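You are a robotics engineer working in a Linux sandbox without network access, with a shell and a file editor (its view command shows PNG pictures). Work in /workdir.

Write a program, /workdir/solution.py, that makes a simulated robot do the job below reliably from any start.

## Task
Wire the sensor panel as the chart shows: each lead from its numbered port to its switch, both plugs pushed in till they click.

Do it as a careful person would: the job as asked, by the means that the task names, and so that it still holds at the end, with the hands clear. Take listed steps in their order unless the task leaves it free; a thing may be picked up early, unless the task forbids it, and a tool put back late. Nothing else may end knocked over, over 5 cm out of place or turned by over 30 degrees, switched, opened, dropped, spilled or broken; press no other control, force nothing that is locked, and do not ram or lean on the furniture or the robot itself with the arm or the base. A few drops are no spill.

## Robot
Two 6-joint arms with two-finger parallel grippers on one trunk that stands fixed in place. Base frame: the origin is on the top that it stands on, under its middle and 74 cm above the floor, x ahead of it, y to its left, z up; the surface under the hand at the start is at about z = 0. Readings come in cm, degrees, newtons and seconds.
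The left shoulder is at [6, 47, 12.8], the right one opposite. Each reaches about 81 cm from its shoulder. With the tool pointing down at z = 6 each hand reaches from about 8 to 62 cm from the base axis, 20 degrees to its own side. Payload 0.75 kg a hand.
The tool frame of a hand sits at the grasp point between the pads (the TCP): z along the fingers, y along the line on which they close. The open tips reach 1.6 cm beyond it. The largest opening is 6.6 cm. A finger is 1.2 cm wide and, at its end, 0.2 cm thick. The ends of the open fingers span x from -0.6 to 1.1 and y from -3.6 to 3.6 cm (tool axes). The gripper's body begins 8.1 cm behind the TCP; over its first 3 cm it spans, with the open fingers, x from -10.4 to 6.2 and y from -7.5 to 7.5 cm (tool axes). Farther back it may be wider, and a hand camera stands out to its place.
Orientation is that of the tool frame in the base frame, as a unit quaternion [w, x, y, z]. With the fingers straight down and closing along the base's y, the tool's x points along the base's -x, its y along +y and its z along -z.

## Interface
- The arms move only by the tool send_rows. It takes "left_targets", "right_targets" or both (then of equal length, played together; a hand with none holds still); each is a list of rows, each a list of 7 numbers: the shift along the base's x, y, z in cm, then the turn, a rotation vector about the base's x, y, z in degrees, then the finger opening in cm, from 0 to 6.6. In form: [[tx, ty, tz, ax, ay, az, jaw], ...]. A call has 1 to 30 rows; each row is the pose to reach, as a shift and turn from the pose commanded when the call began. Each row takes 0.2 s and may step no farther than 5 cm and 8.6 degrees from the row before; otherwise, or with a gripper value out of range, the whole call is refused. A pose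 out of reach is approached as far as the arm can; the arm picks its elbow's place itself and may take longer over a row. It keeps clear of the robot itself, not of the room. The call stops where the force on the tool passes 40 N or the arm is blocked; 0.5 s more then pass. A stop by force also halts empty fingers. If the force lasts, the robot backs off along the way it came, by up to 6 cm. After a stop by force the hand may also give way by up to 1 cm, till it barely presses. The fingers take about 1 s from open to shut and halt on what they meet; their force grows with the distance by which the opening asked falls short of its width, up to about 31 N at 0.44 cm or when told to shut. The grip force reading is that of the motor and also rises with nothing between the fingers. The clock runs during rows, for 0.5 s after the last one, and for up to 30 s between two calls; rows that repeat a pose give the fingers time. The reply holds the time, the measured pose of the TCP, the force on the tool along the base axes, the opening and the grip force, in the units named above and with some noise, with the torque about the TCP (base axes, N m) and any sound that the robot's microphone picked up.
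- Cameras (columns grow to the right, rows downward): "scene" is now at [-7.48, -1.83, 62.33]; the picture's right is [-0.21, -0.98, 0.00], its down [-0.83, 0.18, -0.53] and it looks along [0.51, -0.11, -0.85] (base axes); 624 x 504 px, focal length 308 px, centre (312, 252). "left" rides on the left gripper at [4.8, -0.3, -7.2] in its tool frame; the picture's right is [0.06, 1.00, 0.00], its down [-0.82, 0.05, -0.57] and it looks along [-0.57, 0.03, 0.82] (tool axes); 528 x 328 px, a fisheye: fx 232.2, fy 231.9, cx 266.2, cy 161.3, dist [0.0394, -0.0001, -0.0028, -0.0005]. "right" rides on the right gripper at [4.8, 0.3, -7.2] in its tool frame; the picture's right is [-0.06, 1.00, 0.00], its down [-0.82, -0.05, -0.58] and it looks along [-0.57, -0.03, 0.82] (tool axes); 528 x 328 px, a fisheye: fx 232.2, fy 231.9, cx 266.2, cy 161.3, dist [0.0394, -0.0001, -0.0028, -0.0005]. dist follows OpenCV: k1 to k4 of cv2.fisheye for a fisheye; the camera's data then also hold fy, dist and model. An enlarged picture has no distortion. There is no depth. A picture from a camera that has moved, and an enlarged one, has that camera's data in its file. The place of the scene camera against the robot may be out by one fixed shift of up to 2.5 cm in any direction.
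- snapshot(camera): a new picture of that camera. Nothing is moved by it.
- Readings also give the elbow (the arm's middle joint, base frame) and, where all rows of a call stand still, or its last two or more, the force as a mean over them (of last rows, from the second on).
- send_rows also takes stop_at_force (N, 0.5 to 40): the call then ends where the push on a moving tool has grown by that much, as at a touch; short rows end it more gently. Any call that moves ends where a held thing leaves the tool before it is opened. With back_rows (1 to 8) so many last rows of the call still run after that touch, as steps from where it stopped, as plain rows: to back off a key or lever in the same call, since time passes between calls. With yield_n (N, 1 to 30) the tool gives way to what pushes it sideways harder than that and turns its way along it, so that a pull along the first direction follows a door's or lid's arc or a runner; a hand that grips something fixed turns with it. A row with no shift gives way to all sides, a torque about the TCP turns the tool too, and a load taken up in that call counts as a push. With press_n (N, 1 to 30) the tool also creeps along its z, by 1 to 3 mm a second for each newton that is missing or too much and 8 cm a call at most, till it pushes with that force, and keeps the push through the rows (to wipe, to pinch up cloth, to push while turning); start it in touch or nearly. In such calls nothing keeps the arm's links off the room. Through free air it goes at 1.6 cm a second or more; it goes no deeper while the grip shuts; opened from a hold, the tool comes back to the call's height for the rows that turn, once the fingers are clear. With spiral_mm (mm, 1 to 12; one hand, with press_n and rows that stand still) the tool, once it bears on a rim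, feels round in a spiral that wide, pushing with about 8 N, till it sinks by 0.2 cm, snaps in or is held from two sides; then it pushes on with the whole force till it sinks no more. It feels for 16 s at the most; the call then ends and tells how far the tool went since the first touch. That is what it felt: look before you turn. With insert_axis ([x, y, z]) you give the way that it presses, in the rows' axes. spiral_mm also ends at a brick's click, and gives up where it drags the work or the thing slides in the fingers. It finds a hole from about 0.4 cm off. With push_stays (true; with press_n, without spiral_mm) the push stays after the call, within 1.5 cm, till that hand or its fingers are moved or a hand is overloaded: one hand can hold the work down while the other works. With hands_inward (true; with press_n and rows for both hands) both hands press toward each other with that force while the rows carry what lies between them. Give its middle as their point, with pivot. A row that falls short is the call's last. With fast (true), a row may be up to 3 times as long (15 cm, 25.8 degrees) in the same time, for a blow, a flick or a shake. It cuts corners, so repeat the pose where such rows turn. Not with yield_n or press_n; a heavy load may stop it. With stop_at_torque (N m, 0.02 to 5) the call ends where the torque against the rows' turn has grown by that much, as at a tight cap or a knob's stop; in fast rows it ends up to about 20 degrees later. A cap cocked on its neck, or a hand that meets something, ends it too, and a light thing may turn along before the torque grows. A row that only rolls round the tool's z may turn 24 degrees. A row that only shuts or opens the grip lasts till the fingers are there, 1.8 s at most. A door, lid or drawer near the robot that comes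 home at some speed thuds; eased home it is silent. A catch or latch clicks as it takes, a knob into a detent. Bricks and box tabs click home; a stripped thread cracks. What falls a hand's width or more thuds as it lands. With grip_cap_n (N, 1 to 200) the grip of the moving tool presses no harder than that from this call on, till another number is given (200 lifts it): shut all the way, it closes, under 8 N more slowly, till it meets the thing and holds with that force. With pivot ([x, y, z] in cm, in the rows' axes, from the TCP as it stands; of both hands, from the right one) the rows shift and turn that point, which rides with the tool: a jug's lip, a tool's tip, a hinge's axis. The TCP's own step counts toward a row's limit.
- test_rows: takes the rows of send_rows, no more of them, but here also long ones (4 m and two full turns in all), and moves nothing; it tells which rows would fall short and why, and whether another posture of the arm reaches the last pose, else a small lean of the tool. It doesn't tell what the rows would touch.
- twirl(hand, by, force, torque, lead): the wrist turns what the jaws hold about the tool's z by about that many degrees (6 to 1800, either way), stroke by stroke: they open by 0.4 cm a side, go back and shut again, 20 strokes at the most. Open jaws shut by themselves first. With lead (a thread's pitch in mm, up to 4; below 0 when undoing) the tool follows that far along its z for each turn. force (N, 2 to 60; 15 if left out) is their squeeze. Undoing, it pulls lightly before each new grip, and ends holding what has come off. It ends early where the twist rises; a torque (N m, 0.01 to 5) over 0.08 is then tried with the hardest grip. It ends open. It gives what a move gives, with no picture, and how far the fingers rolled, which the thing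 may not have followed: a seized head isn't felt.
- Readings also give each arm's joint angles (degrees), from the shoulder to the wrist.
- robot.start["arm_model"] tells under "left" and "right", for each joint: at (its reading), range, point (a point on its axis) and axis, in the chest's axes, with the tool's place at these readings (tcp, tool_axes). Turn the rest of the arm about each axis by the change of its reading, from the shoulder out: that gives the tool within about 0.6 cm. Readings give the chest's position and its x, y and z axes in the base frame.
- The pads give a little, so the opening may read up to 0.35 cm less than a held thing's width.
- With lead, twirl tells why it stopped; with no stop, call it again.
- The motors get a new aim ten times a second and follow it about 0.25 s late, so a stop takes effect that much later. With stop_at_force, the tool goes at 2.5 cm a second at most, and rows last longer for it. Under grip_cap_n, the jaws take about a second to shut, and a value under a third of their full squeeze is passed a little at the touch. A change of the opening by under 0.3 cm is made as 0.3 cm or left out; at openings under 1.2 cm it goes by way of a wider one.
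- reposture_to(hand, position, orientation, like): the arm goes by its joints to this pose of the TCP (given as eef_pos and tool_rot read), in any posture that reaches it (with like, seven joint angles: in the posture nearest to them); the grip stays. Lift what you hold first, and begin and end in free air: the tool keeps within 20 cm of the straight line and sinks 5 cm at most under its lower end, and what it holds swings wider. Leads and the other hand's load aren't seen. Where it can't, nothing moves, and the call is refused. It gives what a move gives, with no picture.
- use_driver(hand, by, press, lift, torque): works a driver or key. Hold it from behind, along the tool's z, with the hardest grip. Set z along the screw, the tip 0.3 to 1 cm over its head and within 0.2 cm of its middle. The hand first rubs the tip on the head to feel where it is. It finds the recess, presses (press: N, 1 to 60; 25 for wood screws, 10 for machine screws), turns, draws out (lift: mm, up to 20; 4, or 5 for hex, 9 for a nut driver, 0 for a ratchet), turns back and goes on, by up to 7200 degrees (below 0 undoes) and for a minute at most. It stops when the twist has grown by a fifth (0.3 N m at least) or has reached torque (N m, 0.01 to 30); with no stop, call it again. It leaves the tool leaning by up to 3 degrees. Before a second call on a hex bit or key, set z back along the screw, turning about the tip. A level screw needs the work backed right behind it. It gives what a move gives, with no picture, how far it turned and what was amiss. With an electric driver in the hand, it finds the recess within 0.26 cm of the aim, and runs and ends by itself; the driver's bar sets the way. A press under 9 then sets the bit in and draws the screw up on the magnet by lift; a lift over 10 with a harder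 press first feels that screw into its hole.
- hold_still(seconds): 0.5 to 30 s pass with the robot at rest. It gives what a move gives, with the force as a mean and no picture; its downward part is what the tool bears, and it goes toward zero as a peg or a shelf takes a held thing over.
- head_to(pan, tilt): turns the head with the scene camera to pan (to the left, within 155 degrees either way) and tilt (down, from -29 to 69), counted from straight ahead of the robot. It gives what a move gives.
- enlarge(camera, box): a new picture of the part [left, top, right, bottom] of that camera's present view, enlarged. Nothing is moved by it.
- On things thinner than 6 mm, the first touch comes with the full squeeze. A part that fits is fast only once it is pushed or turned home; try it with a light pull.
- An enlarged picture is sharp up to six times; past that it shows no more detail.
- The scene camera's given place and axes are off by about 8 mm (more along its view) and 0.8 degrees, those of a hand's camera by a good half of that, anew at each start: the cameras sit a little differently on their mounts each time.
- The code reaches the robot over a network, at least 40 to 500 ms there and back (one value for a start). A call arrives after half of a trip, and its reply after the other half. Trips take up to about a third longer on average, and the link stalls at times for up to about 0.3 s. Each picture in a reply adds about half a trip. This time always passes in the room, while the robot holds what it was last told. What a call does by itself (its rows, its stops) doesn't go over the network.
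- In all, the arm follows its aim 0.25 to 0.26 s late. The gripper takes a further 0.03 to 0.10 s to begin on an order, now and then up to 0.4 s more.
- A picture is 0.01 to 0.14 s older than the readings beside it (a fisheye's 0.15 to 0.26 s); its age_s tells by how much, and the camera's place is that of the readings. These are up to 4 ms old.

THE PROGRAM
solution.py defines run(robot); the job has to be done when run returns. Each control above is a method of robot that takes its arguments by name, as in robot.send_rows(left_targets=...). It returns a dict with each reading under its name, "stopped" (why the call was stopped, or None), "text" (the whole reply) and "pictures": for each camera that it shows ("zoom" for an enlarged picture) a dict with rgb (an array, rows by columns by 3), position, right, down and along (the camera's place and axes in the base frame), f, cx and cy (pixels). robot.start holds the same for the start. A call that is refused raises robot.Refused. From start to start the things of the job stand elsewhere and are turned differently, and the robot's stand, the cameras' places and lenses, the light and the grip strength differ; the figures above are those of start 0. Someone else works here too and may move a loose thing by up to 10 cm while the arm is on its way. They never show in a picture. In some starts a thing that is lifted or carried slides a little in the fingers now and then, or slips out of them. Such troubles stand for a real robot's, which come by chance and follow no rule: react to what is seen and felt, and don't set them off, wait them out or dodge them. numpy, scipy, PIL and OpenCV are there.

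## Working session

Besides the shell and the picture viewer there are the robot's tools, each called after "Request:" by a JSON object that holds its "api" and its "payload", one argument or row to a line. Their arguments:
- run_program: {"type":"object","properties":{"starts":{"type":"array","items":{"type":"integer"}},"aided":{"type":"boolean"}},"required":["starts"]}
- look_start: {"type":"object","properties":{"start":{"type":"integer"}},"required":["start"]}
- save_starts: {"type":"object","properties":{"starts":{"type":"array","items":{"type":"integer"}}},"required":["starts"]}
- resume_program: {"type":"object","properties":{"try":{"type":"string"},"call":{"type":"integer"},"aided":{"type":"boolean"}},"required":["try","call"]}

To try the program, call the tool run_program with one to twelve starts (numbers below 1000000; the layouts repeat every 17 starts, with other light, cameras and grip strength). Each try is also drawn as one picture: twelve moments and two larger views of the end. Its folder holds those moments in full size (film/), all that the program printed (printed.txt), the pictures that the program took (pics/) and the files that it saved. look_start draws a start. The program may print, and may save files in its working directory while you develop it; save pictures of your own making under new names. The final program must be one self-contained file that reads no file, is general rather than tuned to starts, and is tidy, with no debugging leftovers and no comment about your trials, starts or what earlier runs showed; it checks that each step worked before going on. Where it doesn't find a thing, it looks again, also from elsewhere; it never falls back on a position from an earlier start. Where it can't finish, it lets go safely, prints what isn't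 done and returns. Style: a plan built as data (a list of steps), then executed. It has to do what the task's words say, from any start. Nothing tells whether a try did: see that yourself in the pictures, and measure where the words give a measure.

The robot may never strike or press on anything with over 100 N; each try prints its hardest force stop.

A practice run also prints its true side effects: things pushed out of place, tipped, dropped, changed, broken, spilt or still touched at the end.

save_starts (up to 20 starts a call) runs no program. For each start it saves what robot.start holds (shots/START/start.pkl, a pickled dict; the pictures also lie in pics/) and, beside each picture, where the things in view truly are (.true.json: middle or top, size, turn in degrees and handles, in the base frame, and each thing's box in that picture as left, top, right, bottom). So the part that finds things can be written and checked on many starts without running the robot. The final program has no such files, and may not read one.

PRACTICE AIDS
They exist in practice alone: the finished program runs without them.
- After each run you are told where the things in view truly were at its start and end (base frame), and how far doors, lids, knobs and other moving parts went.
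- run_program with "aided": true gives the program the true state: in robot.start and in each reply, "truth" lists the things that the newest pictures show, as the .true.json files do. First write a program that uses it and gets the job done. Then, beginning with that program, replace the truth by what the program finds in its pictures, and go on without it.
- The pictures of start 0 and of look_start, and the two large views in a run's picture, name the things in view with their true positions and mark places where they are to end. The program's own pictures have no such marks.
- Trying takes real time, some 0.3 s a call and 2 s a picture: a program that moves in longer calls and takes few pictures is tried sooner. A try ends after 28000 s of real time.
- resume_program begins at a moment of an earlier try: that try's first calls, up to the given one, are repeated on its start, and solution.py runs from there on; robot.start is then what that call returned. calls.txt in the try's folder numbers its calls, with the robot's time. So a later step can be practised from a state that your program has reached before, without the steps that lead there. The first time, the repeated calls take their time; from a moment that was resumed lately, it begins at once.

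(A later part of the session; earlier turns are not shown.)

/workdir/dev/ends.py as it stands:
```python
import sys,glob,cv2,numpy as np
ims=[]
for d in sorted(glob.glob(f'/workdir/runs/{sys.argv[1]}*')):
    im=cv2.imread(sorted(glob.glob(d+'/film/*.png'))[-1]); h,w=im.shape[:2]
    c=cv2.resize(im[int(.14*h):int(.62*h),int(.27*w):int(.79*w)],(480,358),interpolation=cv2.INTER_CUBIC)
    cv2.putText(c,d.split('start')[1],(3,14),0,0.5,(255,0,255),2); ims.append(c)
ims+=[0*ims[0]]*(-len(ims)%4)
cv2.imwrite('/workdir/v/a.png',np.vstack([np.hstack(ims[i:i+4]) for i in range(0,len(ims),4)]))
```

View /workdir/v/a.png

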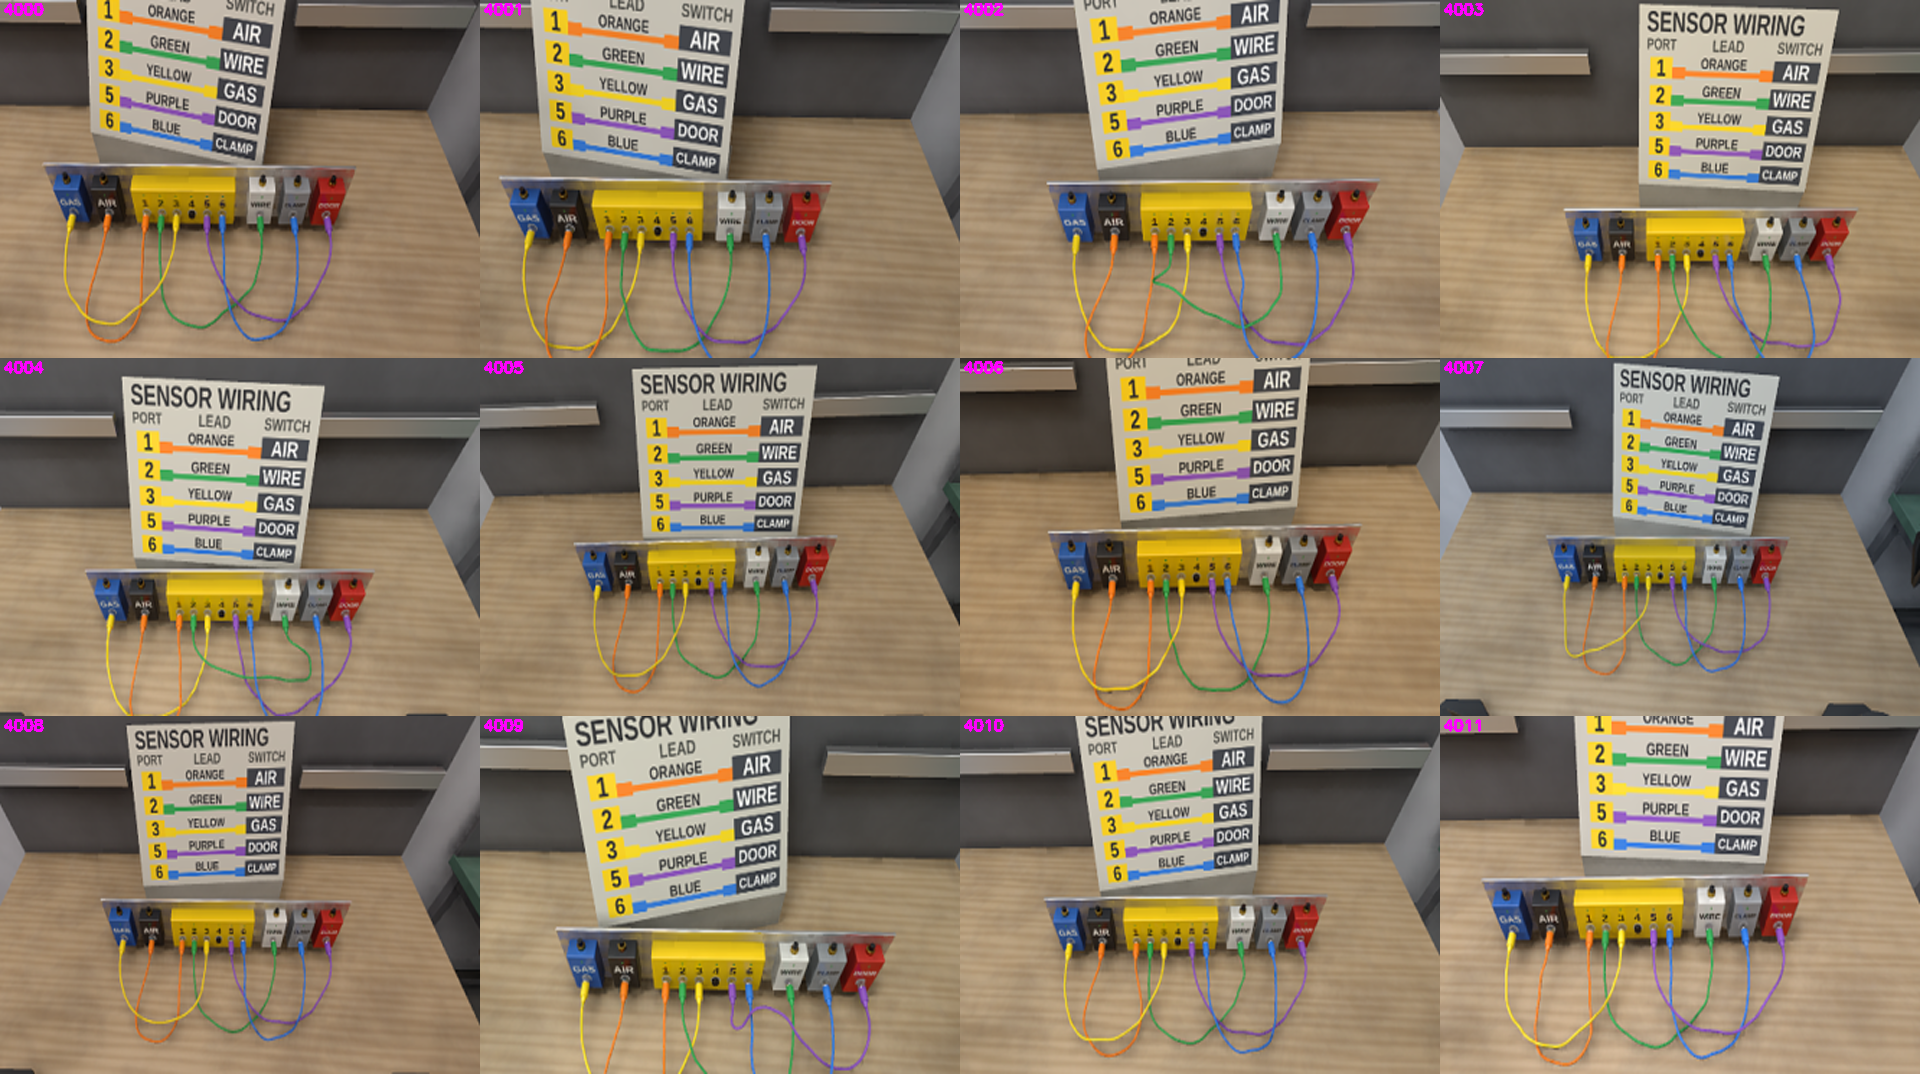

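```bash
cd /workdir && sed -n 1,420p solution.py
```

```text
"""Wire the sensor panel as its chart shows.

The head camera reads the chart and finds sockets and plugs; each hand's own
camera then guides the grasp and the way into the socket. Lengths are in cm,
angles in degrees, forces in N.
"""
import re
from collections import Counter
from dataclasses import dataclass
from itertools import islice, product

import cv2
import numpy as np
from scipy import ndimage
from scipy.optimize import least_squares, linear_sum_assignment
from scipy.sparse.csgraph import connected_components, dijkstra
from scipy.spatial.distance import cdist
from scipy.spatial.transform import Rotation

UP = np.array([0.0, 0.0, 1.0])


class Trouble(Exception):
    """An attempt went wrong in a way that a fresh look may mend."""


# ---------------------------------------------------------------- geometry

def unit(v):
    v = np.asarray(v, float)
    return v / np.linalg.norm(v, axis=-1, keepdims=True)


def length(v):
    return float(np.linalg.norm(v))


def wrap(angle):
    return (angle + 180) % 360 - 180


def turn(vector):
    return Rotation.from_rotvec(np.asarray(vector, float), degrees=True).as_matrix()


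def turn_vector(R):
    return Rotation.from_matrix(R).as_rotvec(degrees=True)


def about(axis, angle):
    c, s = np.cos(np.radians(angle)), np.sin(np.radians(angle))
    i, j = (axis + 1) % 3, (axis + 2) % 3
    R = np.eye(3)
    R[i, i], R[i, j], R[j, i], R[j, j] = c, -s, s, c
    return R


def level(heading):
    a = np.radians(heading)
    return np.stack([np.cos(a), np.sin(a), 0 * a], -1)


def heading_of(d):
    return float(np.degrees(np.arctan2(d[1], d[0])))


def pitch_of(d):
    return float(np.degrees(np.arcsin(d[2])))


def across(d):
    """The level direction to the left of d, and the one above it."""
    left = unit(np.cross(UP, d))
    return left, np.cross(d, left)


def aligning(a, b):
    """The shortest turn that takes direction a to direction b."""
    axis = np.cross(a, b)
    return turn(axis * np.degrees(np.arctan2(length(axis), a @ b)) / max(length(axis), 1e-9))


def tool(heading, lean, roll=0.0):
    """Fingers down, leaning toward the heading and rolled about it."""
    return about(2, heading) @ about(0, roll) @ about(1, 180 - lean)


def box_corners(low, high):
    return np.array(list(product(*zip(low, high))), float)


# ---------------------------------------------------------------- the arm and what is in its way

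SHOULDERS = {"left": np.array([6.0, 47.0, 12.8]), "right": np.array([6.0, -47.0, 12.8])}
UPPER_ARM, FOREARM, HAND, KINK, WIDE = 30.594, 30.0, 19.97, 11.31, 6.6
LIMITS = np.array([[-170, -98, 46, -120, 15, -165], [170, 66, 168, 120, 120, 165]])


def forward(side, q):
    swing = about(2, q[0])
    forearm = swing @ about(1, q[1] + q[2])
    R = forearm @ about(2, q[3]) @ about(1, q[4]) @ about(2, q[5])
    elbow = SHOULDERS[side] + UPPER_ARM * (swing @ about(1, q[1] + KINK))[:, 2]
    return elbow + FOREARM * forearm[:, 2] + HAND * R[:, 2], R


def arm_joints(side, wrist):
    """The first three joints for a place of the wrist; straight toward it where it is too far."""
    w = wrist - SHOULDERS[side]
    d = np.clip(length(w), 5, UPPER_ARM + FOREARM - 1e-3)
    upper, fore = np.degrees(np.arccos([(d * d + UPPER_ARM ** 2 - FOREARM ** 2) / (2 * d * UPPER_ARM),
                                        (d * d + FOREARM ** 2 - UPPER_ARM ** 2) / (2 * d * FOREARM)]))
    return np.array([heading_of(w), 90 - pitch_of(unit(w)) - upper - KINK, upper + fore + KINK])


def inverse(side, p, R):
    q = arm_joints(side, p - HAND * R[:, 2])
    M = (about(2, q[0]) @ about(1, q[1] + q[2])).T @ R
    return np.r_[q, np.degrees([np.arctan2(M[1, 2], M[0, 2]), np.arccos(M[2, 2]), np.arctan2(M[2, 1], -M[2, 0])])]


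def leeway(q):
    """How far the joints are from their nearest limit."""
    return min((q - LIMITS[0]).min(), (LIMITS[1] - q).min())


def cramp(side, p, R):
    """How much too close the wrist comes to its own shoulder's axis to work with ease."""
    return max(22 - length((p - HAND * R[:, 2] - SHOULDERS[side])[:2]), 0)


def joint_torques(side, q, point, force):
    """What the joints must give, in N m, to push with a force at a point of the tool's frame."""
    def place(joints):
        p, R = forward(side, joints)
        return p + R @ point

    return np.array([(place(q + k) - place(q)) @ force for k in 0.01 * np.eye(6)]) / np.radians(0.01) / 100


def block(low, high):
    """Points at most 2 cm apart that fill a box."""
    return list(product(*(np.linspace(a, b, int((b - a) / 2) + 2) for a, b in zip(low, high))))


GRIPPER_BODY = np.array(block([-2.3, -7.6, -10.6], [2.8, 7.6, -8]) + block([-11, -2.4, -14.5], [-4, 2.4, -9.5])
                        + block([3.8, -1.2, -9.7], [6.2, 1.2, -7]) + block([-3, -3, -23], [3, 3, -11]))
FINGER = np.array([(x, y, z)
                   for z, y, xs in [(1.6, 0.2, (-0.22, 0.8)), (0.6, 0.55, (-0.4, 0.95)), (-0.4, 1.0, (-0.6, 1.1)),
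                                    (-2, 1.7, (-1.1, 1.5)), (-4, 2.55, (-1.8, 1.9)), (-6, 2.7, (-2.4, 2.4))] for x in xs])
POSTS = ([((0, 0), 5.0, 4.0), ((0, 0), 3.0, 70.0)]
         + [(s[:2], r, h) for s in SHOULDERS.values() for r, h in ((11.3, 15.0), (7.5, 22.0))])


def gripper_points(p, R, opening):
    """Points of the gripper's body, of its fingers and of the gap between them."""
    finger = FINGER + [0, opening / 2, 0]
    return p + np.vstack([GRIPPER_BODY, *(finger * [1, side, 1] for side in (-1, -0.35, 0.35, 1))]) @ R.T


class Panel:
    """The row of sockets from left to right, what is plugged in, and the room that all of it takes."""

    def __init__(self, sockets, normal, labels):
        self.sockets, self.normal, self.labels = sockets, normal, labels
        self.left = across(normal)[0]
        self.plugged = {}

    def local(self, points):
        """Depth behind the face, place to the left of the first socket, and height."""
        return (points - self.sockets[0] * [1, 1, 0]) @ np.array([self.normal, self.left, UP]).T

    def gap(self, points):
        return -self.local(points)[..., 0]

    def seated(self, socket):
        """The pose of a plug that is home in a socket."""
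        return Plug(self.sockets[socket] - COLLAR * self.normal, self.normal)

    def hides(self, camera, points):
        """Whether the panel's boxes stand between the camera and these points."""
        eye, far = self.local(camera), self.local(points)
        crossing = eye + (far - eye) * (eye[0] / (eye[0] - far[:, :1]))
        end = self.local(self.sockets[-1])[1]
        return (far[:, 0] > 0) & (crossing[:, 2] > 0.9) & (crossing[:, 1] < 3.4) & (crossing[:, 1] > end - 3.4)

    def clearance(self, points):
        """The least distance from these points to the panel, its chart, its plugs and the robot's posts."""
        places = self.local(self.sockets)[:, 1]
        boxes = [([0, places[-1] - 2.7, 2.2], [5, 2.7, 10.7]), ([1, places[-1] - 2, 2.2], [5, 2, 12.7]),
                 ([3.5, places[-1] - 6.5, 0], [5, 6.5, 13.5]), ([6, places[-1] - 8, 0], [60, 4, 40])]
        boxes += [([-4.6, places[k] - 0.6, 4.2], [0, places[k] + 0.6, 5.6]) for k in self.plugged]
        low, high = np.moveaxis(np.array(boxes), 1, 0)
        local = self.local(points)[:, None]
        outside = np.linalg.norm(np.maximum(np.maximum(low - local, local - high), 0), axis=-1).min()
        return min([outside] + [np.maximum(np.linalg.norm(points[:, :2] - centre, axis=1) - radius, points[:, 2] - top).min()
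                                for centre, radius, top in POSTS])


BOWS = np.array([[0, 0, 0], [-4, 0, 3], [0, 0, 7], [-8, 0, 6], [6, 0, 4], [-6, 0, 0], [-12, 0, 12], [10, 0, 10], [0, 0, 18],
                 [0, 7, 5], [0, -7, 5], [-12, 0, 0]])


def route(side, start, end, panel):
    """Joint rows through free air: the wrist goes straight or in a bow, and turns evenly, early or late."""
    def room(q):
        p, R = forward(side, q)
        return -9 if p[2] < lowest or leeway(q) < least else panel.clearance(gripper_points(p, R, WIDE)) if panel else 9

    poses = forward(side, start), forward(side, end)
    a, b = (p - HAND * R[:, 2] for p, R in poses)
    lowest, least = min(8, *(p[2] - 1 for p, _ in poses)), min(-6, leeway(start) - 2, leeway(end) - 2)
    count = int(max(length(b - a) / 2.8, np.abs(end - start).max() / 6, 2))
    for wanted, pace, bow in product((2, 0.5), (0, 0.3, -0.3), BOWS):
        wanted = min(wanted, room(start) - 0.3, room(end) - 0.3)
        path = [np.r_[arm_joints(side, a + t * (b - a) + np.sin(np.pi * t) * bow),
                      start[3:] + (t + pace * np.sin(np.pi * t)) * (end - start)[3:]]
                for t in np.arange(1, count + 1) / count]
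        if all(room(q) > wanted for q in path[:-1]):
            return path
    raise Trouble("no free way for the arm")


# ---------------------------------------------------------------- pictures

HUES = {"orange": (10, 37), "yellow": (40, 70), "green": (101, 157), "blue": (189, 245), "purple": (249, 305)}
WOOD, WOODY = np.array([188.0, 161.0, 130.0]), ("orange", "yellow")


def tinted_as(colour, hue):
    return (hue > HUES[colour][0]) & (hue < HUES[colour][1])


class View:
    """A distortion-free picture with its camera."""

    def __init__(self, picture, shift=0.0, gains=1.0):
        self.rgb = (picture["rgb"] * gains).astype(np.float32)
        self.f = float(picture["f"])
        self.centre = np.array([picture["cx"], picture["cy"]], float) - 0.5
        self.position = np.array(picture["position"], float) + shift
        axes = np.array([picture["right"], picture["down"], picture["along"]], float).T
        self.axes = Rotation.from_matrix(axes).as_matrix()
        self.size = np.array(self.rgb.shape[1::-1])
        self.smooth = cv2.GaussianBlur(self.rgb, (0, 0), 0.8)
        self.hsv = cv2.cvtColor(self.smooth / 255, cv2.COLOR_RGB2HSV)
        self.glare, self.masks = picture["rgb"].max(-1) > 245, {}

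    def pixel(self, points):
        local = (np.asarray(points) - self.position) @ self.axes
        return self.centre + self.f * local[..., :2] / np.maximum(local[..., 2:], 0.1)

    def ray(self, uv):
        n = (np.asarray(uv, float) - self.centre) / self.f
        return unit(np.concatenate([n, np.ones_like(n[..., :1])], -1) @ self.axes.T)

    def hit(self, uv, point, normal=UP):
        """Where the rays of these pixels meet a plane."""
        ray = self.ray(uv)
        return self.position + ray * (((point - self.position) @ normal) / (ray @ normal))[..., None]

    def scale(self, points):
        """Pixels to the cm at these points."""
        return self.f / ((np.asarray(points) - self.position) @ self.axes[:, 2])

    def inside(self, uv, margin=2):
        return np.all((uv > margin) & (uv < self.size - 1 - margin), -1)

    def wood(self):
        hue, saturation, value = np.moveaxis(self.hsv, -1, 0)
        return (np.abs(hue - 34) < 11) & (saturation > 0.12) & (saturation < 0.5) & (value > 0.3)

    def gains(self):
        """The factors for red, green and blue that take out the camera's colour cast, told by the wooden top."""
        gains = WOOD / np.median(np.vstack([WOOD, self.smooth[self.wood()]]), 0)
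        return gains / gains.mean()

    def mask(self, colour, leniency=0.0):
        """Where a lead's colour is, with the paler gleams that it encloses; leniency takes in other bright, pale parts."""
        hue, saturation, value = np.moveaxis(self.hsv, -1, 0)
        tinted, least, cm = tinted_as(colour, hue) & (value > 0.13), 0.3, self.f / self.position[2]
        if colour in WOODY:
            least = (np.clip(np.median(np.r_[0.35, saturation[self.wood()]]) + 0.22, 0.47, 0.58)
                     - 0.018 * np.clip(hue - 49, 0, 9))
        strong = tinted & (saturation > least - 0.08 * (self.glare & (colour == "orange")))
        enclosed = depth_in(depth_in(~strong) < 0.5 * cm) >= 0.5 * cm
        bright = tinted & (value > cv2.blur(value, (int(3 * cm),) * 2))
        return strong | (enclosed & self.glare) | (bright & (saturation > least - np.where(enclosed, 0.18, leniency)))

    def other_colours(self, colour):
        self.masks = self.masks or {other: self.mask(other) for other in HUES}
        return np.any([mask for other, mask in self.masks.items() if other != colour], 0).astype(np.float32)


def sample(image, uv):
    """The image at an array of sub-pixel places."""
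    flat = np.asarray(uv, np.float32).reshape(-1, 2)
    grid = np.concatenate([flat, np.zeros((-len(flat) % 512, 2), np.float32)]).reshape(-1, 512, 2)
    out = cv2.remap(image, grid, None, cv2.INTER_LINEAR, borderMode=cv2.BORDER_REPLICATE)
    return out.reshape((-1,) + image.shape[2:])[:len(flat)].reshape(uv.shape[:-1] + image.shape[2:])


def disc(diameter):
    return cv2.getStructuringElement(cv2.MORPH_ELLIPSE, (int(diameter) | 1,) * 2)


def depth_in(mask):
    return cv2.distanceTransform(mask.astype(np.uint8), cv2.DIST_L2, 5)


def distance_field(mask):
    """A function from pixels to their signed distance from the mask's border."""
    field = np.where(mask, 0.5 - depth_in(mask), depth_in(~mask) - 0.5).astype(np.float32)
    field = cv2.GaussianBlur(np.clip(field, -999, 999), (0, 0), 0.8)
    return lambda uv: ndimage.map_coordinates(field, uv.T[::-1], order=1, mode="nearest")


def find_edges(view, points, tangents, reach):
    """For each model point: its pixel, the normal there, and the offset and strength of the strongest edge along it."""
    uv = view.pixel(points)
    along = unit(view.pixel(points + 0.01 * tangents) - uv)
    normal = along[:, ::-1] * [1, -1]
    t = np.arange(-reach, reach + 0.01, 0.5)
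    line = uv[:, None] + t[:, None] * normal[:, None]
    profile = sum(sample(view.smooth, line + k * along[:, None]) for k in (-1, 0, 1)) / 3
    slope = np.linalg.norm(profile[:, 2:] - profile[:, :-2], axis=-1)
    best = np.clip(np.argmax(slope * np.exp(-0.5 * (t[1:-1] / reach) ** 2), 1), 1, slope.shape[1] - 2)
    a, b, c = (slope[np.arange(len(uv)), best + k] for k in (-1, 0, 1))
    return uv, normal, t[best + 1] + 0.5 * np.clip(0.5 * (a - c) / np.minimum(a - 2 * b + c, -1e-6), -1, 1), b


def fit_edges(view, model, x, reaches, contrast, spread=np.inf):
    """Change x till the points of model(x) lie on edges of the picture; gives x and how well they do, from 0 to 1."""
    prior = np.ones(len(x)) / np.square(spread)
    for reach in reaches:
        uv, normal, miss, strength = find_edges(view, *model(x), reach)
        weight = np.clip(strength / contrast, 0, 1) * view.inside(uv)
        J = np.stack([np.sum((view.pixel(model(x + k)[0]) - uv) * normal, 1) / 1e-4 for k in 1e-4 * np.eye(len(x))], 1)
        step = np.zeros(len(x))
        for _ in range(5):
            w = weight / (1 + ((miss - J @ step) / max(reach / 6, 0.5)) ** 2)
            step = np.linalg.solve(J.T @ (w[:, None] * J) + np.diag(prior + 1), J.T @ (w * miss) - prior * x)
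        x, miss = x + step, miss - J @ step
    return x, float(np.mean(weight / (1 + (miss / 0.6) ** 2)))


def fit_fingers(view, p, R, width):
    """The shift of a hand's camera, in tool axes, that puts the fingers where the picture shows them."""
    a, b, c = np.array([[0.8, 0, 1.6], [-0.22, 0, 1.6], [-0.59, 0, -0.4]])
    edge = np.r_[np.linspace(a, b, 10)[1:-1], np.linspace(b, c, 15)[1:]]
    along = np.r_[[unit(b - a)] * 8, [unit(c - b)] * 14]
    points = np.r_[edge + [0, width / 2, 0], edge - [0, width / 2, 0]]
    grey = view.smooth.max(-1)
    dark, light = np.percentile(grey, [4, 70])
    distance = distance_field(grey < dark + 0.45 * (light - dark))

    def model(x):
        return p + (points - x) @ R.T, np.r_[along, along] @ R.T

    shift = np.zeros(3)
    for pixels in (20, 5, 1):
        shift = least_squares(lambda x: np.r_[distance(view.pixel(model(x)[0])), x], shift, loss="cauchy", f_scale=pixels).x
    return fit_edges(view, model, shift, (3, 2), 8)


# ---------------------------------------------------------------- plugs

# Along a plug, from the joint of its coloured body and its metal collar.
RADIUS, BODY, CONE, COLLAR, TIP, GRIP = 0.7, 2.43, 0.965, 1.12, 2.22, -1.3
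OUTLINE = 999


@dataclass
class Plug:
    origin: np.ndarray
    axis: np.ndarray
    score: float = 0.0

    def at(self, s):
        return self.origin + np.multiply.outer(s, self.axis)


def plug_edges(held):
    """Rows of (bounds the colour, place along the axis, radius, angle from the camera's side)."""
    span = np.linspace
    near, far = span(-60, 60, 13), np.r_[span(95, 122, 5), span(-122, -95, 5)]
    side = np.r_[span(-2.35, -2.05, 4), span(-0.25, -0.1, 2)] if held else span(-2.35, -0.15, 12)
    t = span(0.35, 0.9, 6)
    cone = -BODY - t * CONE, 0.508 - 0.178 * t
    parts = [(1, side, RADIUS, OUTLINE), (1, side, RADIUS, -OUTLINE), (1, *cone, OUTLINE), (1, *cone, -OUTLINE),
             (1, 0, 0.687, span(-70, 70, 21)), (1, 0.068 - BODY, RADIUS, far),
             (1, -BODY - CONE, 0.33, np.r_[span(100, 118, 3), span(-118, -100, 3)]),
             (0, 0.068 - BODY, RADIUS, near), (0, -BODY, 0.665, near), (0, -BODY, 0.508, near),
             (0, -BODY - CONE, 0.33, near[::2]), (0, 0.994, 0.74, near), (0, 2.1, 0.383, span(-55, 55, 9))]
    return np.vstack([np.column_stack(np.broadcast_arrays(*part)) for part in parts])


def plug_points(camera, plug, edges):
    """The model's edge points and their tangents, as seen from the camera."""
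    _, s, radius, angle = edges.T
    toward = camera - plug.origin
    toward = toward - (toward @ plug.axis) * plug.axis
    limb = np.abs(angle) == OUTLINE
    a = np.where(limb, np.sign(angle) * np.arccos(np.minimum(radius / length(toward), 1)), np.radians(angle))
    out = np.outer(np.cos(a), unit(toward)) + np.outer(np.sin(a), np.cross(plug.axis, unit(toward)))
    return plug.at(s) + radius[:, None] * out, np.where(limb[:, None], plug.axis, np.cross(plug.axis, out))


def fit_plug(view, colour, guess, held=False):
    """A plug's pose from a close view: first by its colour's border, then by all its edges."""
    edges = plug_edges(held)
    border = edges[:, 0] > 0
    mask, saturation = view.mask(colour), view.hsv[..., 1]
    if colour in WOODY and mask.any():
        mask &= saturation > 0.8 * np.median(saturation[mask])
    distance = distance_field(mask)
    left, above = across(guess.axis)

    def pose(x, score=0.0):
        return Plug(guess.origin + x[:3], unit(guess.axis + x[3] * left + x[4] * above), score)
```

Request:
{"api": "run_program", "payload": {
  "starts": [4012,4013,4014,4015,4016,4017,4018,4019,4020,4021,4022,4023]
}}

```text
start 4012: the program ran to its end; ended at 776 s after 542 calls; force stops 0; side effects: none; picture: runs/071_start4012/film.png
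truly, at the start (base frame, cm): orange lead middle [31.7, 1.1, 0.4]; orange plug middle [31.0, 25.5, 0.7], turned 3.0 degrees; orange plug middle [31.8, -23.3, 0.7], turned 173.0 degrees; green lead middle [33.5, -15.9, 0.4]; green plug middle [35.5, 8.3, 0.7], turned 167.0 degrees; green plug middle [33.7, -40.3, 0.7], turned 1.0 degrees; yellow lead middle [11.3, -6.5, 0.3]; yellow plug middle [14.0, 17.8, 0.7], turned -3.0 degrees; yellow plug middle [8.3, -30.9, 0.7], turned 170.0 degrees; purple lead middle [25.6, -20.5, 0.3]; purple plug middle [27.1, 3.9, 0.7], turned 0.0 degrees; purple plug middle [23.8, -45.0, 0.7], turned 173.0 degrees; blue lead middle [19.4, -1.1, 0.3]; blue plug middle [20.3, 23.4, 0.7], turned 175.0 degrees; blue plug middle [18.8, -25.6, 0.7], turned 2.0 degrees; wiring chart middle [57.8, -16.1, 17.3], turned -93.0 degrees
truly, at the end (base frame, cm): orange lead middle [25.0, 2.3, 2.6]; orange plug middle [37.8, 7.0, 5.0], turned 90.0 degrees; orange plug middle [37.8, -1.5, 5.0], turned 90.0 degrees; green lead middle [25.9, -15.7, 2.4]; green plug middle [37.8, -4.9, 5.0], turned 92.0 degrees; green plug middle [37.8, -27.0, 4.9], turned 92.0 degrees; yellow lead middle [26.0, 3.7, 2.3]; yellow plug middle [37.8, 15.0, 5.0], turned -86.0 degrees; yellow plug middle [37.8, -8.3, 5.0], turned -91.0 degrees; purple lead middle [26.5, -29.3, 3.4]; purple plug middle [37.8, -15.1, 5.0], turned -89.0 degrees; purple plug middle [37.8, -42.0, 5.0], turned -88.0 degrees; blue lead middle [25.2, -26.6, 2.5]; blue plug middle [37.8, -18.5, 5.0], turned -90.0 degrees; blue plug middle [37.7, -34.6, 4.9], turned 98.0 degrees
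All leads are plugged in as the chart shows.

start 4013: the program ran to its end; ended at 878 s after 674 calls; force stops 0; side effects: none; picture: runs/071_start4013/film.png
truly, at the start (base frame, cm): orange lead middle [42.1, -2.7, 0.5]; orange plug middle [40.0, 21.7, 0.7], turned -172.0 degrees; orange plug middle [42.9, -27.2, 0.7], turned 8.0 degrees; green lead middle [38.5, 15.7, 0.3]; green plug middle [39.9, 40.2, 0.7], turned 174.0 degrees; green plug middle [38.0, -8.8, 0.7], turned 1.0 degrees; yellow lead middle [16.8, 5.7, 0.3]; yellow plug middle [15.5, 30.2, 0.7], turned 6.0 degrees; yellow plug middle [17.9, -18.8, 0.7], turned 179.0 degrees; purple lead middle [41.4, 7.2, 0.3]; purple plug middle [37.9, 31.4, 0.7], turned 4.0 degrees; purple plug middle [43.6, -17.1, 0.7], turned 179.0 degrees; blue lead middle [30.1, -3.5, 0.3]; blue plug middle [25.3, 20.5, 0.7], turned -172.0 degrees; blue plug middle [35.1, -27.5, 0.7], turned 15.0 degrees; wiring chart middle [63.1, 14.7, 17.3], turned -93.0 degrees
truly, at the end (base frame, cm): orange lead middle [30.5, 18.5, 3.0]; orange plug middle [42.8, 22.0, 5.0], turned 89.0 degrees; orange plug middle [42.8, 13.5, 5.0], turned 89.0 degrees; green lead middle [30.9, -0.6, 2.5]; green plug middle [42.8, 10.1, 5.0], turned 87.0 degrees; green plug middle [42.8, -12.0, 5.0], turned -88.0 degrees; yellow lead middle [31.0, 19.8, 2.8]; yellow plug middle [42.8, 30.0, 5.0], turned -87.0 degrees; yellow plug middle [42.8, 6.7, 5.0], turned -91.0 degrees; purple lead middle [31.8, -13.4, 2.3]; purple plug middle [42.8, -0.1, 5.0], turned 90.0 degrees; purple plug middle [42.8, -27.0, 5.0], turned 91.0 degrees; blue lead middle [30.3, -11.9, 2.4]; blue plug middle [42.8, -3.5, 5.0], turned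 91.0 degrees; blue plug middle [42.8, -19.5, 5.0], turned 91.0 degrees
plug_in: the fingers missed the orange cord
All leads are plugged in as the chart shows.

start 4014: the program ran to its end; ended at 1076 s after 868 calls; force stops 0; side effects: none; picture: runs/071_start4014/film.png
truly, at the start (base frame, cm): orange lead middle [26.6, 5.9, 0.5]; orange plug middle [32.0, 29.5, 0.7], turned -5.0 degrees; orange plug middle [14.4, -14.1, 1.1], turned 118.0 degrees; green lead middle [33.6, -15.2, 0.3]; green plug middle [32.7, 9.2, 0.7], turned 179.0 degrees; green plug middle [34.8, -39.7, 0.7], turned 6.0 degrees; yellow lead middle [14.9, -1.7, 0.3]; yellow plug middle [19.0, 22.5, 0.7], turned -6.0 degrees; yellow plug middle [10.6, -25.8, 0.7], turned 166.0 degrees; purple lead middle [23.7, -5.1, 0.4]; purple plug middle [23.9, 19.3, 0.7], turned 3.0 degrees; purple plug middle [24.6, -29.5, 0.7], turned -177.0 degrees; blue lead middle [24.2, -19.2, 0.3]; blue plug middle [19.2, 4.7, 0.7], turned -171.0 degrees; blue plug middle [29.4, -43.2, 0.7], turned 14.0 degrees; wiring chart middle [60.3, -8.0, 17.3], turned -80.0 degrees
truly, at the end (base frame, cm): orange lead middle [25.0, 3.2, 2.5]; orange plug middle [37.8, 7.0, 5.0], turned -82.0 degrees; orange plug middle [37.8, -1.5, 5.0], turned -91.0 degrees; green lead middle [25.8, -15.8, 2.4]; green plug middle [37.8, -27.0, 5.0], turned 89.0 degrees; green plug middle [37.8, -4.9, 5.0], turned 90.0 degrees; yellow lead middle [32.3, -0.5, 4.6]; yellow plug middle [37.8, 15.0, 5.0], turned -46.0 degrees; yellow plug middle [37.8, -8.3, 5.0], turned -90.0 degrees; purple lead middle [26.4, -28.9, 3.5]; purple plug middle [37.8, -42.0, 5.0], turned 85.0 degrees; purple plug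 middle [37.8, -15.1, 5.0], turned 91.0 degrees; blue lead middle [25.2, -26.3, 2.5]; blue plug middle [37.8, -18.5, 5.0], turned -89.0 degrees; blue plug middle [37.7, -34.5, 5.0], turned 94.0 degrees
plug_in: the fingers didn't close on the yellow plug alone
plug_in: the yellow cord isn't where it was
plug_in: no free way for the arm
All leads are plugged in as the chart shows.

start 4015: the program ran to its end; ended at 882 s after 685 calls; force stops 0; side effects: none; picture: runs/071_start4015/film.png
truly, at the start (base frame, cm): orange lead middle [29.3, 13.3, 0.5]; orange plug middle [27.5, 37.3, 0.7], turned 175.0 degrees; orange plug middle [37.8, -9.3, 0.7], turned 27.0 degrees; green lead middle [34.6, 4.9, 0.3]; green plug middle [37.8, 29.1, 0.7], turned 7.0 degrees; green plug middle [27.7, -18.5, 0.7], turned 157.0 degrees; yellow lead middle [12.9, 3.9, 0.3]; yellow plug middle [13.8, 28.4, 0.7], turned 1.0 degrees; yellow plug middle [11.8, -20.5, 0.7], turned 174.0 degrees; purple lead middle [27.7, -11.1, 0.7]; purple plug middle [27.4, 11.1, 1.2], turned -23.0 degrees; purple plug middle [37.4, -33.0, 0.7], turned -159.0 degrees; blue lead middle [23.7, 8.6, 0.3]; blue plug middle [20.9, 32.7, 0.7], turned 19.0 degrees; blue plug middle [21.2, -15.6, 0.7], turned 165.0 degrees; wiring chart middle [57.6, 5.1, 17.3], turned -88.0 degrees
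truly, at the end (base frame, cm): orange lead middle [25.1, 13.2, 2.5]; orange plug middle [37.8, 17.0, 5.0], turned 89.0 degrees; orange plug middle [37.8, 8.5, 5.0], turned 92.0 degrees; green lead middle [26.0, -6.4, 2.1]; green plug middle [37.8, 5.1, 5.0], turned -89.0 degrees; green plug middle [37.8, -17.0, 5.0], turned -95.0 degrees; yellow lead middle [25.8, 14.2, 3.2]; yellow plug middle [37.7, 25.0, 5.0], turned -89.0 degrees; yellow plug middle [37.8, 1.7, 5.0], turned -94.0 degrees; purple lead middle [26.6, -18.4, 2.6]; purple plug middle [37.8, -32.0, 5.0], turned -86.0 degrees; purple plug middle [37.8, -5.1, 5.0], turned 90.0 degrees; blue lead middle [25.2, -16.9, 2.6]; blue plug middle [37.8, -8.5, 5.0], turned -89.0 degrees; blue plug middle [37.8, -24.5, 5.0], turned -93.0 degrees
plug_in: another lead lies across the green plug
plug_in: another lead lies across the purple plug
All leads are plugged in as the chart shows.

start 4016: the program ran to its end; ended at 894 s after 635 calls; force stops 0; side effects: none; picture: runs/071_start4016/film.png
truly, at the start (base frame, cm): orange lead middle [40.6, 2.3, 0.3]; orange plug middle [40.0, 26.8, 0.7], turned 4.0 degrees; orange plug middle [41.1, -22.1, 0.7], turned 178.0 degrees; green lead middle [39.9, -11.0, 0.4]; green plug middle [43.2, 13.3, 0.7], turned 173.0 degrees; green plug middle [37.1, -35.4, 0.7], turned 0.0 degrees; yellow lead middle [23.3, 9.8, 0.3]; yellow plug middle [24.1, 34.3, 0.7], turned 2.0 degrees; yellow plug middle [22.4, -14.7, 0.7], turned 175.0 degrees; purple lead middle [31.0, -4.3, 0.3]; purple plug middle [33.0, 20.2, 0.7], turned -1.0 degrees; purple plug middle [28.8, -28.7, 0.7], turned 172.0 degrees; blue lead middle [21.4, 0.9, 0.3];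 blue plug middle [22.7, 25.3, 0.7], turned 174.0 degrees; blue plug middle [20.3, -23.6, 0.7], turned 1.0 degrees; wiring chart middle [67.4, -7.3, 17.3], turned -89.0 degrees
truly, at the end (base frame, cm): orange lead middle [29.9, 12.6, 2.5]; orange plug middle [42.8, 8.5, 5.0], turned 89.0 degrees; orange plug middle [42.7, 17.0, 5.0], turned 103.0 degrees; green lead middle [30.9, -5.9, 2.3]; green plug middle [42.8, 5.1, 5.0], turned -90.0 degrees; green plug middle [42.8, -17.0, 5.0], turned 96.0 degrees; yellow lead middle [30.9, 14.4, 2.9]; yellow plug middle [42.8, 25.0, 5.0], turned -85.0 degrees; yellow plug middle [42.8, 1.8, 5.0], turned -92.0 degrees; purple lead middle [31.5, -18.9, 2.8]; purple plug middle [42.8, -5.1, 5.0], turned -90.0 degrees; purple plug middle [42.8, -32.0, 5.0], turned -93.0 degrees; blue lead middle [30.2, -17.1, 2.9]; blue plug middle [42.8, -8.5, 5.0], turned 90.0 degrees; blue plug middle [42.7, -24.5, 4.9], turned 80.0 degrees
plug_in: the fingers missed the orange cord
plug_in: the fingers missed the orange cord
plug_in: the fingers missed the orange cord
All leads are plugged in as the chart shows.

start 4017: the program ran to its end; ended at 840 s after 576 calls; force stops 0; side effects: none; picture: runs/071_start4017/film.png
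truly, at the start (base frame, cm): orange lead middle [26.0, 15.2, 0.3]; orange plug middle [23.8, 39.6, 0.7], turned 9.0 degrees; orange plug middle [27.8, -9.2, 0.7], turned -179.0 degrees; green lead middle [36.7, 2.9, 0.4]; green plug middle [35.2, 27.0, 0.7], turned 171.0 degrees; green plug middle [38.6, -21.2, 0.7], turned -2.0 degrees; yellow lead middle [19.8, 14.9, 0.3]; yellow plug middle [17.5, 39.3, 0.7], turned 9.0 degrees; yellow plug middle [21.9, -9.5, 0.7], turned -178.0 degrees; purple lead middle [33.9, -5.6, 0.3]; purple plug middle [40.1, 18.0, 0.7], turned -14.0 degrees; purple plug middle [30.8, -29.8, 0.7], turned 174.0 degrees; blue lead middle [25.1, -0.6, 0.5]; blue plug middle [27.3, 23.8, 0.8], turned -179.0 degrees; blue plug middle [23.7, -25.1, 0.7], turned 1.0 degrees; wiring chart middle [65.8, 6.0, 17.3], turned -103.0 degrees
truly, at the end (base frame, cm): orange lead middle [30.0, 18.3, 2.5]; orange plug middle [42.8, 22.0, 5.0], turned 87.0 degrees; orange plug middle [42.8, 13.5, 5.0], turned -90.0 degrees; green lead middle [31.7, -0.6, 2.2]; green plug middle [42.8, 10.1, 5.0], turned 84.0 degrees; green plug middle [42.8, -12.0, 5.0], turned 92.0 degrees; yellow lead middle [31.1, 18.6, 3.0]; yellow plug middle [42.8, 6.7, 5.0], turned -48.0 degrees; yellow plug middle [42.8, 30.0, 5.0], turned 101.0 degrees; purple lead middle [31.6, -14.0, 2.5]; purple plug middle [42.8, -0.1, 5.0], turned -88.0 degrees; purple plug middle [42.7, -27.0, 5.0], turned 95.0 degrees; blue lead middle [30.2, -11.4, 2.6]; blue plug middle [42.8, -3.5, 5.1], turned -95.0 degrees; blue plug middle [42.8, -19.5, 5.0], turned -92.0 degrees
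All leads are plugged in as the chart shows.

start 4018: the program ran to its end; ended at 896 s after 482 calls; force stops 0; side effects: none; picture: runs/071_start4018/film.png
truly, at the start (base frame, cm): orange lead middle [28.6, 17.6, 0.4]; orange plug middle [33.1, 41.7, 0.7], turned -7.0 degrees; orange plug middle [22.8, -6.2, 0.8], turned 167.0 degrees; green lead middle [34.5, 1.6, 0.3]; green plug middle [33.7, 26.1, 0.7], turned 179.0 degrees; green plug middle [35.7, -22.9, 0.7], turned 6.0 degrees; yellow lead middle [12.4, 11.5, 0.3]; yellow plug middle [14.1, 36.0, 0.7], turned -1.0 degrees; yellow plug middle [10.5, -12.9, 0.7], turned 172.0 degrees; purple lead middle [25.5, 8.2, 0.3]; purple plug middle [26.1, 32.4, 0.7], turned -1.0 degrees; purple plug middle [26.3, -16.2, 0.7], turned 174.0 degrees; blue lead middle [16.1, 3.9, 0.3]; blue plug middle [18.7, 28.3, 0.7], turned 171.0 degrees; blue plug middle [13.8, -20.5, 0.7], turned -2.0 degrees; wiring chart middle [59.7, 13.1, 17.3], turned -100.0 degrees
truly, at the end (base frame, cm): orange lead middle [25.0, 23.3, 2.7]; orange plug middle [37.8, 27.0, 5.0], turned -74.0 degrees; orange plug middle [37.8, 18.5, 5.0], turned -90.0 degrees; green lead middle [25.9, 4.8, 2.2]; green plug middle [37.8, -7.0, 5.0], turned 89.0 degrees; green plug middle [37.8, 15.1, 5.0], turned 90.0 degrees; yellow lead middle [25.8, 24.1, 3.3]; yellow plug middle [37.8, 35.0, 5.0], turned -91.0 degrees; yellow plug middle [37.8, 11.7, 5.0], turned -88.0 degrees; purple lead middle [26.6, -9.0, 2.6]; purple plug middle [37.8, 4.9, 5.0], turned -89.0 degrees; purple plug middle [37.7, -22.0, 5.0], turned 92.0 degrees; blue lead middle [25.2, -6.5, 2.6]; blue plug middle [37.8, 1.5, 5.0], turned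 -90.0 degrees; blue plug middle [37.8, -14.5, 5.0], turned -92.0 degrees
All leads are plugged in as the chart shows.

start 4019: the program ran to its end; ended at 1011 s after 658 calls; force stops 0; side effects: none; picture: runs/071_start4019/film.png
truly, at the start (base frame, cm): orange lead middle [23.4, -2.0, 0.3]; orange plug middle [23.2, 22.5, 0.7], turned 4.0 degrees; orange plug middle [23.3, -26.5, 0.7], turned 177.0 degrees; green lead middle [34.6, 5.6, 0.3]; green plug middle [34.0, 30.0, 0.7], turned 178.0 degrees; green plug middle [35.3, -18.9, 0.7], turned 5.0 degrees; yellow lead middle [12.5, -3.5, 0.3]; yellow plug middle [9.7, 20.9, 0.7], turned 10.0 degrees; yellow plug middle [15.0, -27.8, 0.7], turned -177.0 degrees; purple lead middle [37.0, -13.6, 0.3]; purple plug middle [37.3, 10.9, 0.7], turned 2.0 degrees; purple plug middle [36.3, -38.1, 0.7], turned 175.0 degrees; blue lead middle [19.7, -10.5, 0.3]; blue plug middle [18.4, 13.9, 0.7], turned -180.0 degrees; blue plug middle [21.4, -35.0, 0.7], turned 7.0 degrees; wiring chart middle [62.6, -3.0, 17.3], turned -82.0 degrees
truly, at the end (base frame, cm): orange lead middle [25.0, 8.1, 2.5]; orange plug middle [37.8, 12.0, 5.0], turned 89.0 degrees; orange plug middle [37.8, 3.5, 5.0], turned 93.0 degrees; green lead middle [31.8, -14.5, 2.7]; green plug middle [37.8, 0.1, 5.0], turned 88.0 degrees; green plug middle [37.8, -22.0, 5.1], turned 69.0 degrees; yellow lead middle [26.0, 8.8, 2.3]; yellow plug middle [37.8, 20.0, 5.0], turned -88.0 degrees; yellow plug middle [37.8, -3.3, 5.0], turned -91.0 degrees; purple lead middle [26.8, -23.5, 2.2]; purple plug middle [37.8, -10.1, 5.0], turned 86.0 degrees; purple plug middle [37.8, -37.0, 5.0], turned 88.0 degrees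; blue lead middle [25.2, -21.1, 2.5]; blue plug middle [37.8, -29.5, 5.0], turned 78.0 degrees; blue plug middle [37.8, -13.5, 5.0], turned 87.0 degrees
All leads are plugged in as the chart shows.

start 4020: the program ran to its end; ended at 967 s after 724 calls; force stops 0; side effects: none; picture: runs/071_start4020/film.png
truly, at the start (base frame, cm): orange lead middle [23.3, 1.2, 0.3]; orange plug middle [22.8, 25.6, 0.7], turned 4.0 degrees; orange plug middle [23.6, -23.3, 0.7], turned 177.0 degrees; green lead middle [33.7, -16.2, 0.3]; green plug middle [35.9, 8.2, 0.7], turned 174.0 degrees; green plug middle [31.8, -40.6, 0.7], turned -1.0 degrees; yellow lead middle [14.8, -7.0, 0.3]; yellow plug middle [13.8, 17.5, 0.7], turned 6.0 degrees; yellow plug middle [15.6, -31.5, 0.7], turned 179.0 degrees; purple lead middle [35.0, -4.0, 0.4]; purple plug middle [34.3, 20.3, 0.7], turned -2.0 degrees; purple plug middle [34.6, -28.2, 0.7], turned 170.0 degrees; blue lead middle [28.5, -5.4, 0.3]; blue plug middle [28.6, 19.0, 0.7], turned 177.0 degrees; blue plug middle [28.7, -29.9, 0.7], turned 4.0 degrees; wiring chart middle [62.2, -18.1, 17.3], turned -93.0 degrees
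truly, at the end (base frame, cm): orange lead middle [26.5, -1.0, 2.9]; orange plug middle [37.8, 7.0, 5.0], turned 84.0 degrees; orange plug middle [37.8, -1.5, 5.0], turned -85.0 degrees; green lead middle [25.9, -15.8, 2.4]; green plug middle [37.8, -4.9, 5.0], turned -91.0 degrees; green plug middle [37.8, -27.0, 5.0], turned 94.0 degrees; yellow lead middle [26.2, 4.1, 2.1]; yellow plug middle [37.8, 15.0, 4.9], turned 82.0 degrees; yellow plug middle [37.8, -8.3, 5.0], turned -92.0 degrees; purple lead middle [26.7, -28.7, 2.9]; purple plug middle [37.8, -15.1, 5.0], turned -89.0 degrees; purple plug middle [37.7, -42.0, 5.0], turned -87.0 degrees; blue lead middle [25.2, -25.9, 2.7]; blue plug middle [37.8, -34.5, 5.0], turned 87.0 degrees; blue plug middle [37.8, -18.5, 5.0], turned 92.0 degrees
plug_in: stopped in row 4 (left hand): the held thing left the tool; the commanded pose is now the measured one
plug_in: the purple plug isn't where it was
All leads are plugged in as the chart shows.

start 4021: the program ran to its end; ended at 936 s after 537 calls; force stops 0; side effects: none; picture: runs/071_start4021/film.png
truly, at the start (base frame, cm): orange lead middle [17.3, 8.9, 0.3]; orange plug middle [14.9, 33.3, 0.7], turned 9.0 degrees; orange plug middle [19.6, -15.4, 0.7], turned -178.0 degrees; green lead middle [24.8, 6.5, 0.4]; green plug middle [21.0, 30.7, 0.7], turned -172.0 degrees; green plug middle [27.9, -17.8, 0.7], turned 11.0 degrees; yellow lead middle [10.5, 5.7, 0.3]; yellow plug middle [10.5, 30.2, 0.7], turned 3.0 degrees; yellow plug middle [10.4, -18.8, 0.7], turned 176.0 degrees; purple lead middle [25.5, -3.8, 0.3]; purple plug middle [20.5, 19.7, 0.7], turned 3.0 degrees; purple plug middle [31.5, -27.1, 0.7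], turned -179.0 degrees; blue lead middle [17.6, -12.6, 0.3]; blue plug middle [14.2, 11.6, 0.7], turned -175.0 degrees; blue plug middle [21.2, -36.9, 0.7], turned 12.0 degrees; wiring chart middle [53.2, -0.9, 17.3], turned -94.0 degrees
truly, at the end (base frame, cm): orange lead middle [19.9, 13.6, 3.0]; orange plug middle [32.8, 17.0, 5.0], turned -91.0 degrees; orange plug middle [32.8, 8.5, 5.0], turned -84.0 degrees; green lead middle [20.8, -5.1, 2.6]; green plug middle [32.8, 5.1, 5.0], turned -91.0 degrees; green plug middle [32.8, -17.0, 5.0], turned -91.0 degrees; yellow lead middle [21.0, 13.7, 2.3]; yellow plug middle [32.8, 25.0, 5.0], turned -90.0 degrees; yellow plug middle [32.8, 1.7, 5.0], turned -90.0 degrees; purple lead middle [21.7, -18.3, 2.3]; purple plug middle [32.7, -32.0, 5.0], turned -90.0 degrees; purple plug middle [32.8, -5.1, 4.9], turned -97.0 degrees; blue lead middle [20.2, -16.5, 2.6]; blue plug middle [32.8, -8.5, 5.0], turned -90.0 degrees; blue plug middle [32.8, -24.5, 4.9], turned -97.0 degrees
All leads are plugged in as the chart shows.

start 4022: the program ran to its end; ended at 892 s after 549 calls; force stops 0; side effects: none; picture: runs/071_start4022/film.png
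truly, at the start (base frame, cm): orange lead middle [27.7, 6.6, 0.3]; orange plug middle [27.7, 31.1, 0.7], turned 3.0 degrees; orange plug middle [27.5, -17.9, 0.7], turned 176.0 degrees; green lead middle [41.1, -1.9, 0.3]; green plug middle [43.6, 22.5, 0.7], turned 171.0 degrees; green plug middle [38.8, -26.3, 0.7], turned -2.0 degrees; yellow lead middle [18.5, 3.4, 0.3]; yellow plug middle [17.1, 27.8, 0.7], turned 7.0 degrees; yellow plug middle [19.7, -21.1, 0.7], turned 180.0 degrees; purple lead middle [31.5, -1.1, 0.3]; purple plug middle [32.6, 23.3, 0.7], turned 1.0 degrees; purple plug middle [30.1, -25.6, 0.7], turned 174.0 degrees; blue lead middle [23.0, -10.6, 0.3]; blue plug middle [24.4, 13.9, 0.7], turned 174.0 degrees; blue plug middle [21.9, -35.1, 0.7], turned 1.0 degrees; wiring chart middle [62.6, -7.9, 17.3], turned -92.0 degrees
truly, at the end (base frame, cm): orange lead middle [30.1, 13.3, 2.4]; orange plug middle [42.8, 17.0, 5.0], turned 88.0 degrees; orange plug middle [42.8, 8.5, 5.0], turned -92.0 degrees; green lead middle [30.9, -6.2, 2.3]; green plug middle [42.8, 5.1, 5.0], turned -89.0 degrees; green plug middle [42.7, -17.0, 5.0], turned 92.0 degrees; yellow lead middle [30.9, 14.0, 2.8]; yellow plug middle [42.8, 25.0, 5.0], turned -80.0 degrees; yellow plug middle [42.8, 1.7, 5.0], turned -91.0 degrees; purple lead middle [31.4, -19.0, 3.0]; purple plug middle [42.8, -5.1, 5.0], turned -90.0 degrees; purple plug middle [42.8, -32.0, 5.0], turned 96.0 degrees; blue lead middle [30.1, -17.1, 3.1]; blue plug middle [42.8, -8.5, 5.0], turned -89.0 degrees; blue plug middle [42.7, -24.5, 5.0], turned -96.0 degrees
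All leads are plugged in as the chart shows.

start 4023: the program ran to its end; ended at 858 s after 554 calls; force stops 0; side effects: none; picture: runs/071_start4023/film.png
truly, at the start (base frame, cm): orange lead middle [30.3, 7.3, 0.6]; orange plug middle [30.9, 31.6, 0.7], turned 176.0 degrees; orange plug middle [36.0, -16.0, 0.7], turned 26.0 degrees; green lead middle [37.1, -10.1, 0.4]; green plug middle [37.4, 14.4, 0.7], turned 176.0 degrees; green plug middle [36.5, -34.6, 0.8], turned -10.0 degrees; yellow lead middle [22.3, 1.1, 0.3]; yellow plug middle [25.6, 25.3, 0.7], turned -5.0 degrees; yellow plug middle [18.7, -23.2, 0.7], turned 168.0 degrees; purple lead middle [35.5, -19.7, 0.3]; purple plug middle [32.2, 4.5, 0.7], turned 12.0 degrees; purple plug middle [39.3, -43.9, 0.7], turned -175.0 degrees; blue lead middle [26.3, -16.3, 0.3]; blue plug middle [24.0, 8.1, 0.7], turned -177.0 degrees; blue plug middle [29.3, -40.6, 0.7], turned 10.0 degrees; wiring chart middle [65.9, -9.8, 17.3], turned -86.0 degrees
truly, at the end (base frame, cm): orange lead middle [30.1, 8.9, 2.5]; orange plug middle [42.8, 12.0, 5.0], turned -81.0 degrees; orange plug middle [42.8, 3.5, 5.0], turned -91.0 degrees; green lead middle [30.8, -10.8, 2.2]; green plug middle [42.8, -22.0, 4.9], turned 84.0 degrees; green plug middle [42.8, 0.1, 5.0], turned 90.0 degrees; yellow lead middle [31.1, 9.5, 2.5]; yellow plug middle [42.8, -3.3, 5.0], turned 88.0 degrees; yellow plug middle [42.8, 20.0, 4.9], turned 93.0 degrees; purple lead middle [31.5, -23.4, 2.6]; purple plug middle [42.8, -10.1, 5.0], turned -87.0 degrees; purple plug middle [42.7, -37.0, 5.0], turned 93.0 degrees; blue lead middle [30.3, -21.6, 2.6]; blue plug middle [42.8, -13.5,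 5.0], turned 90.0 degrees; blue plug middle [42.8, -29.5, 5.0], turned 91.0 degrees
All leads are plugged in as the chart shows.
```

```bash
cd /workdir && python3 dev/ends.py 071; cmp final_v4.py solution.py && echo same; ls runs/071_start4020; grep -il thud runs/071_start*/calls.txt runs/068_start*/calls.txt; grep -n -i -B3 -A3 "left the tool" runs/071_start4020/calls.txt | cut -c1-260 | head -30; grep -n -i -E "open\(|pickle|\.truth|\"truth\"|imwrite|start [0-9]" solution.py | head
```

```text
same
calls.txt
film
film.png
pics
printed.txt
solution.py
```

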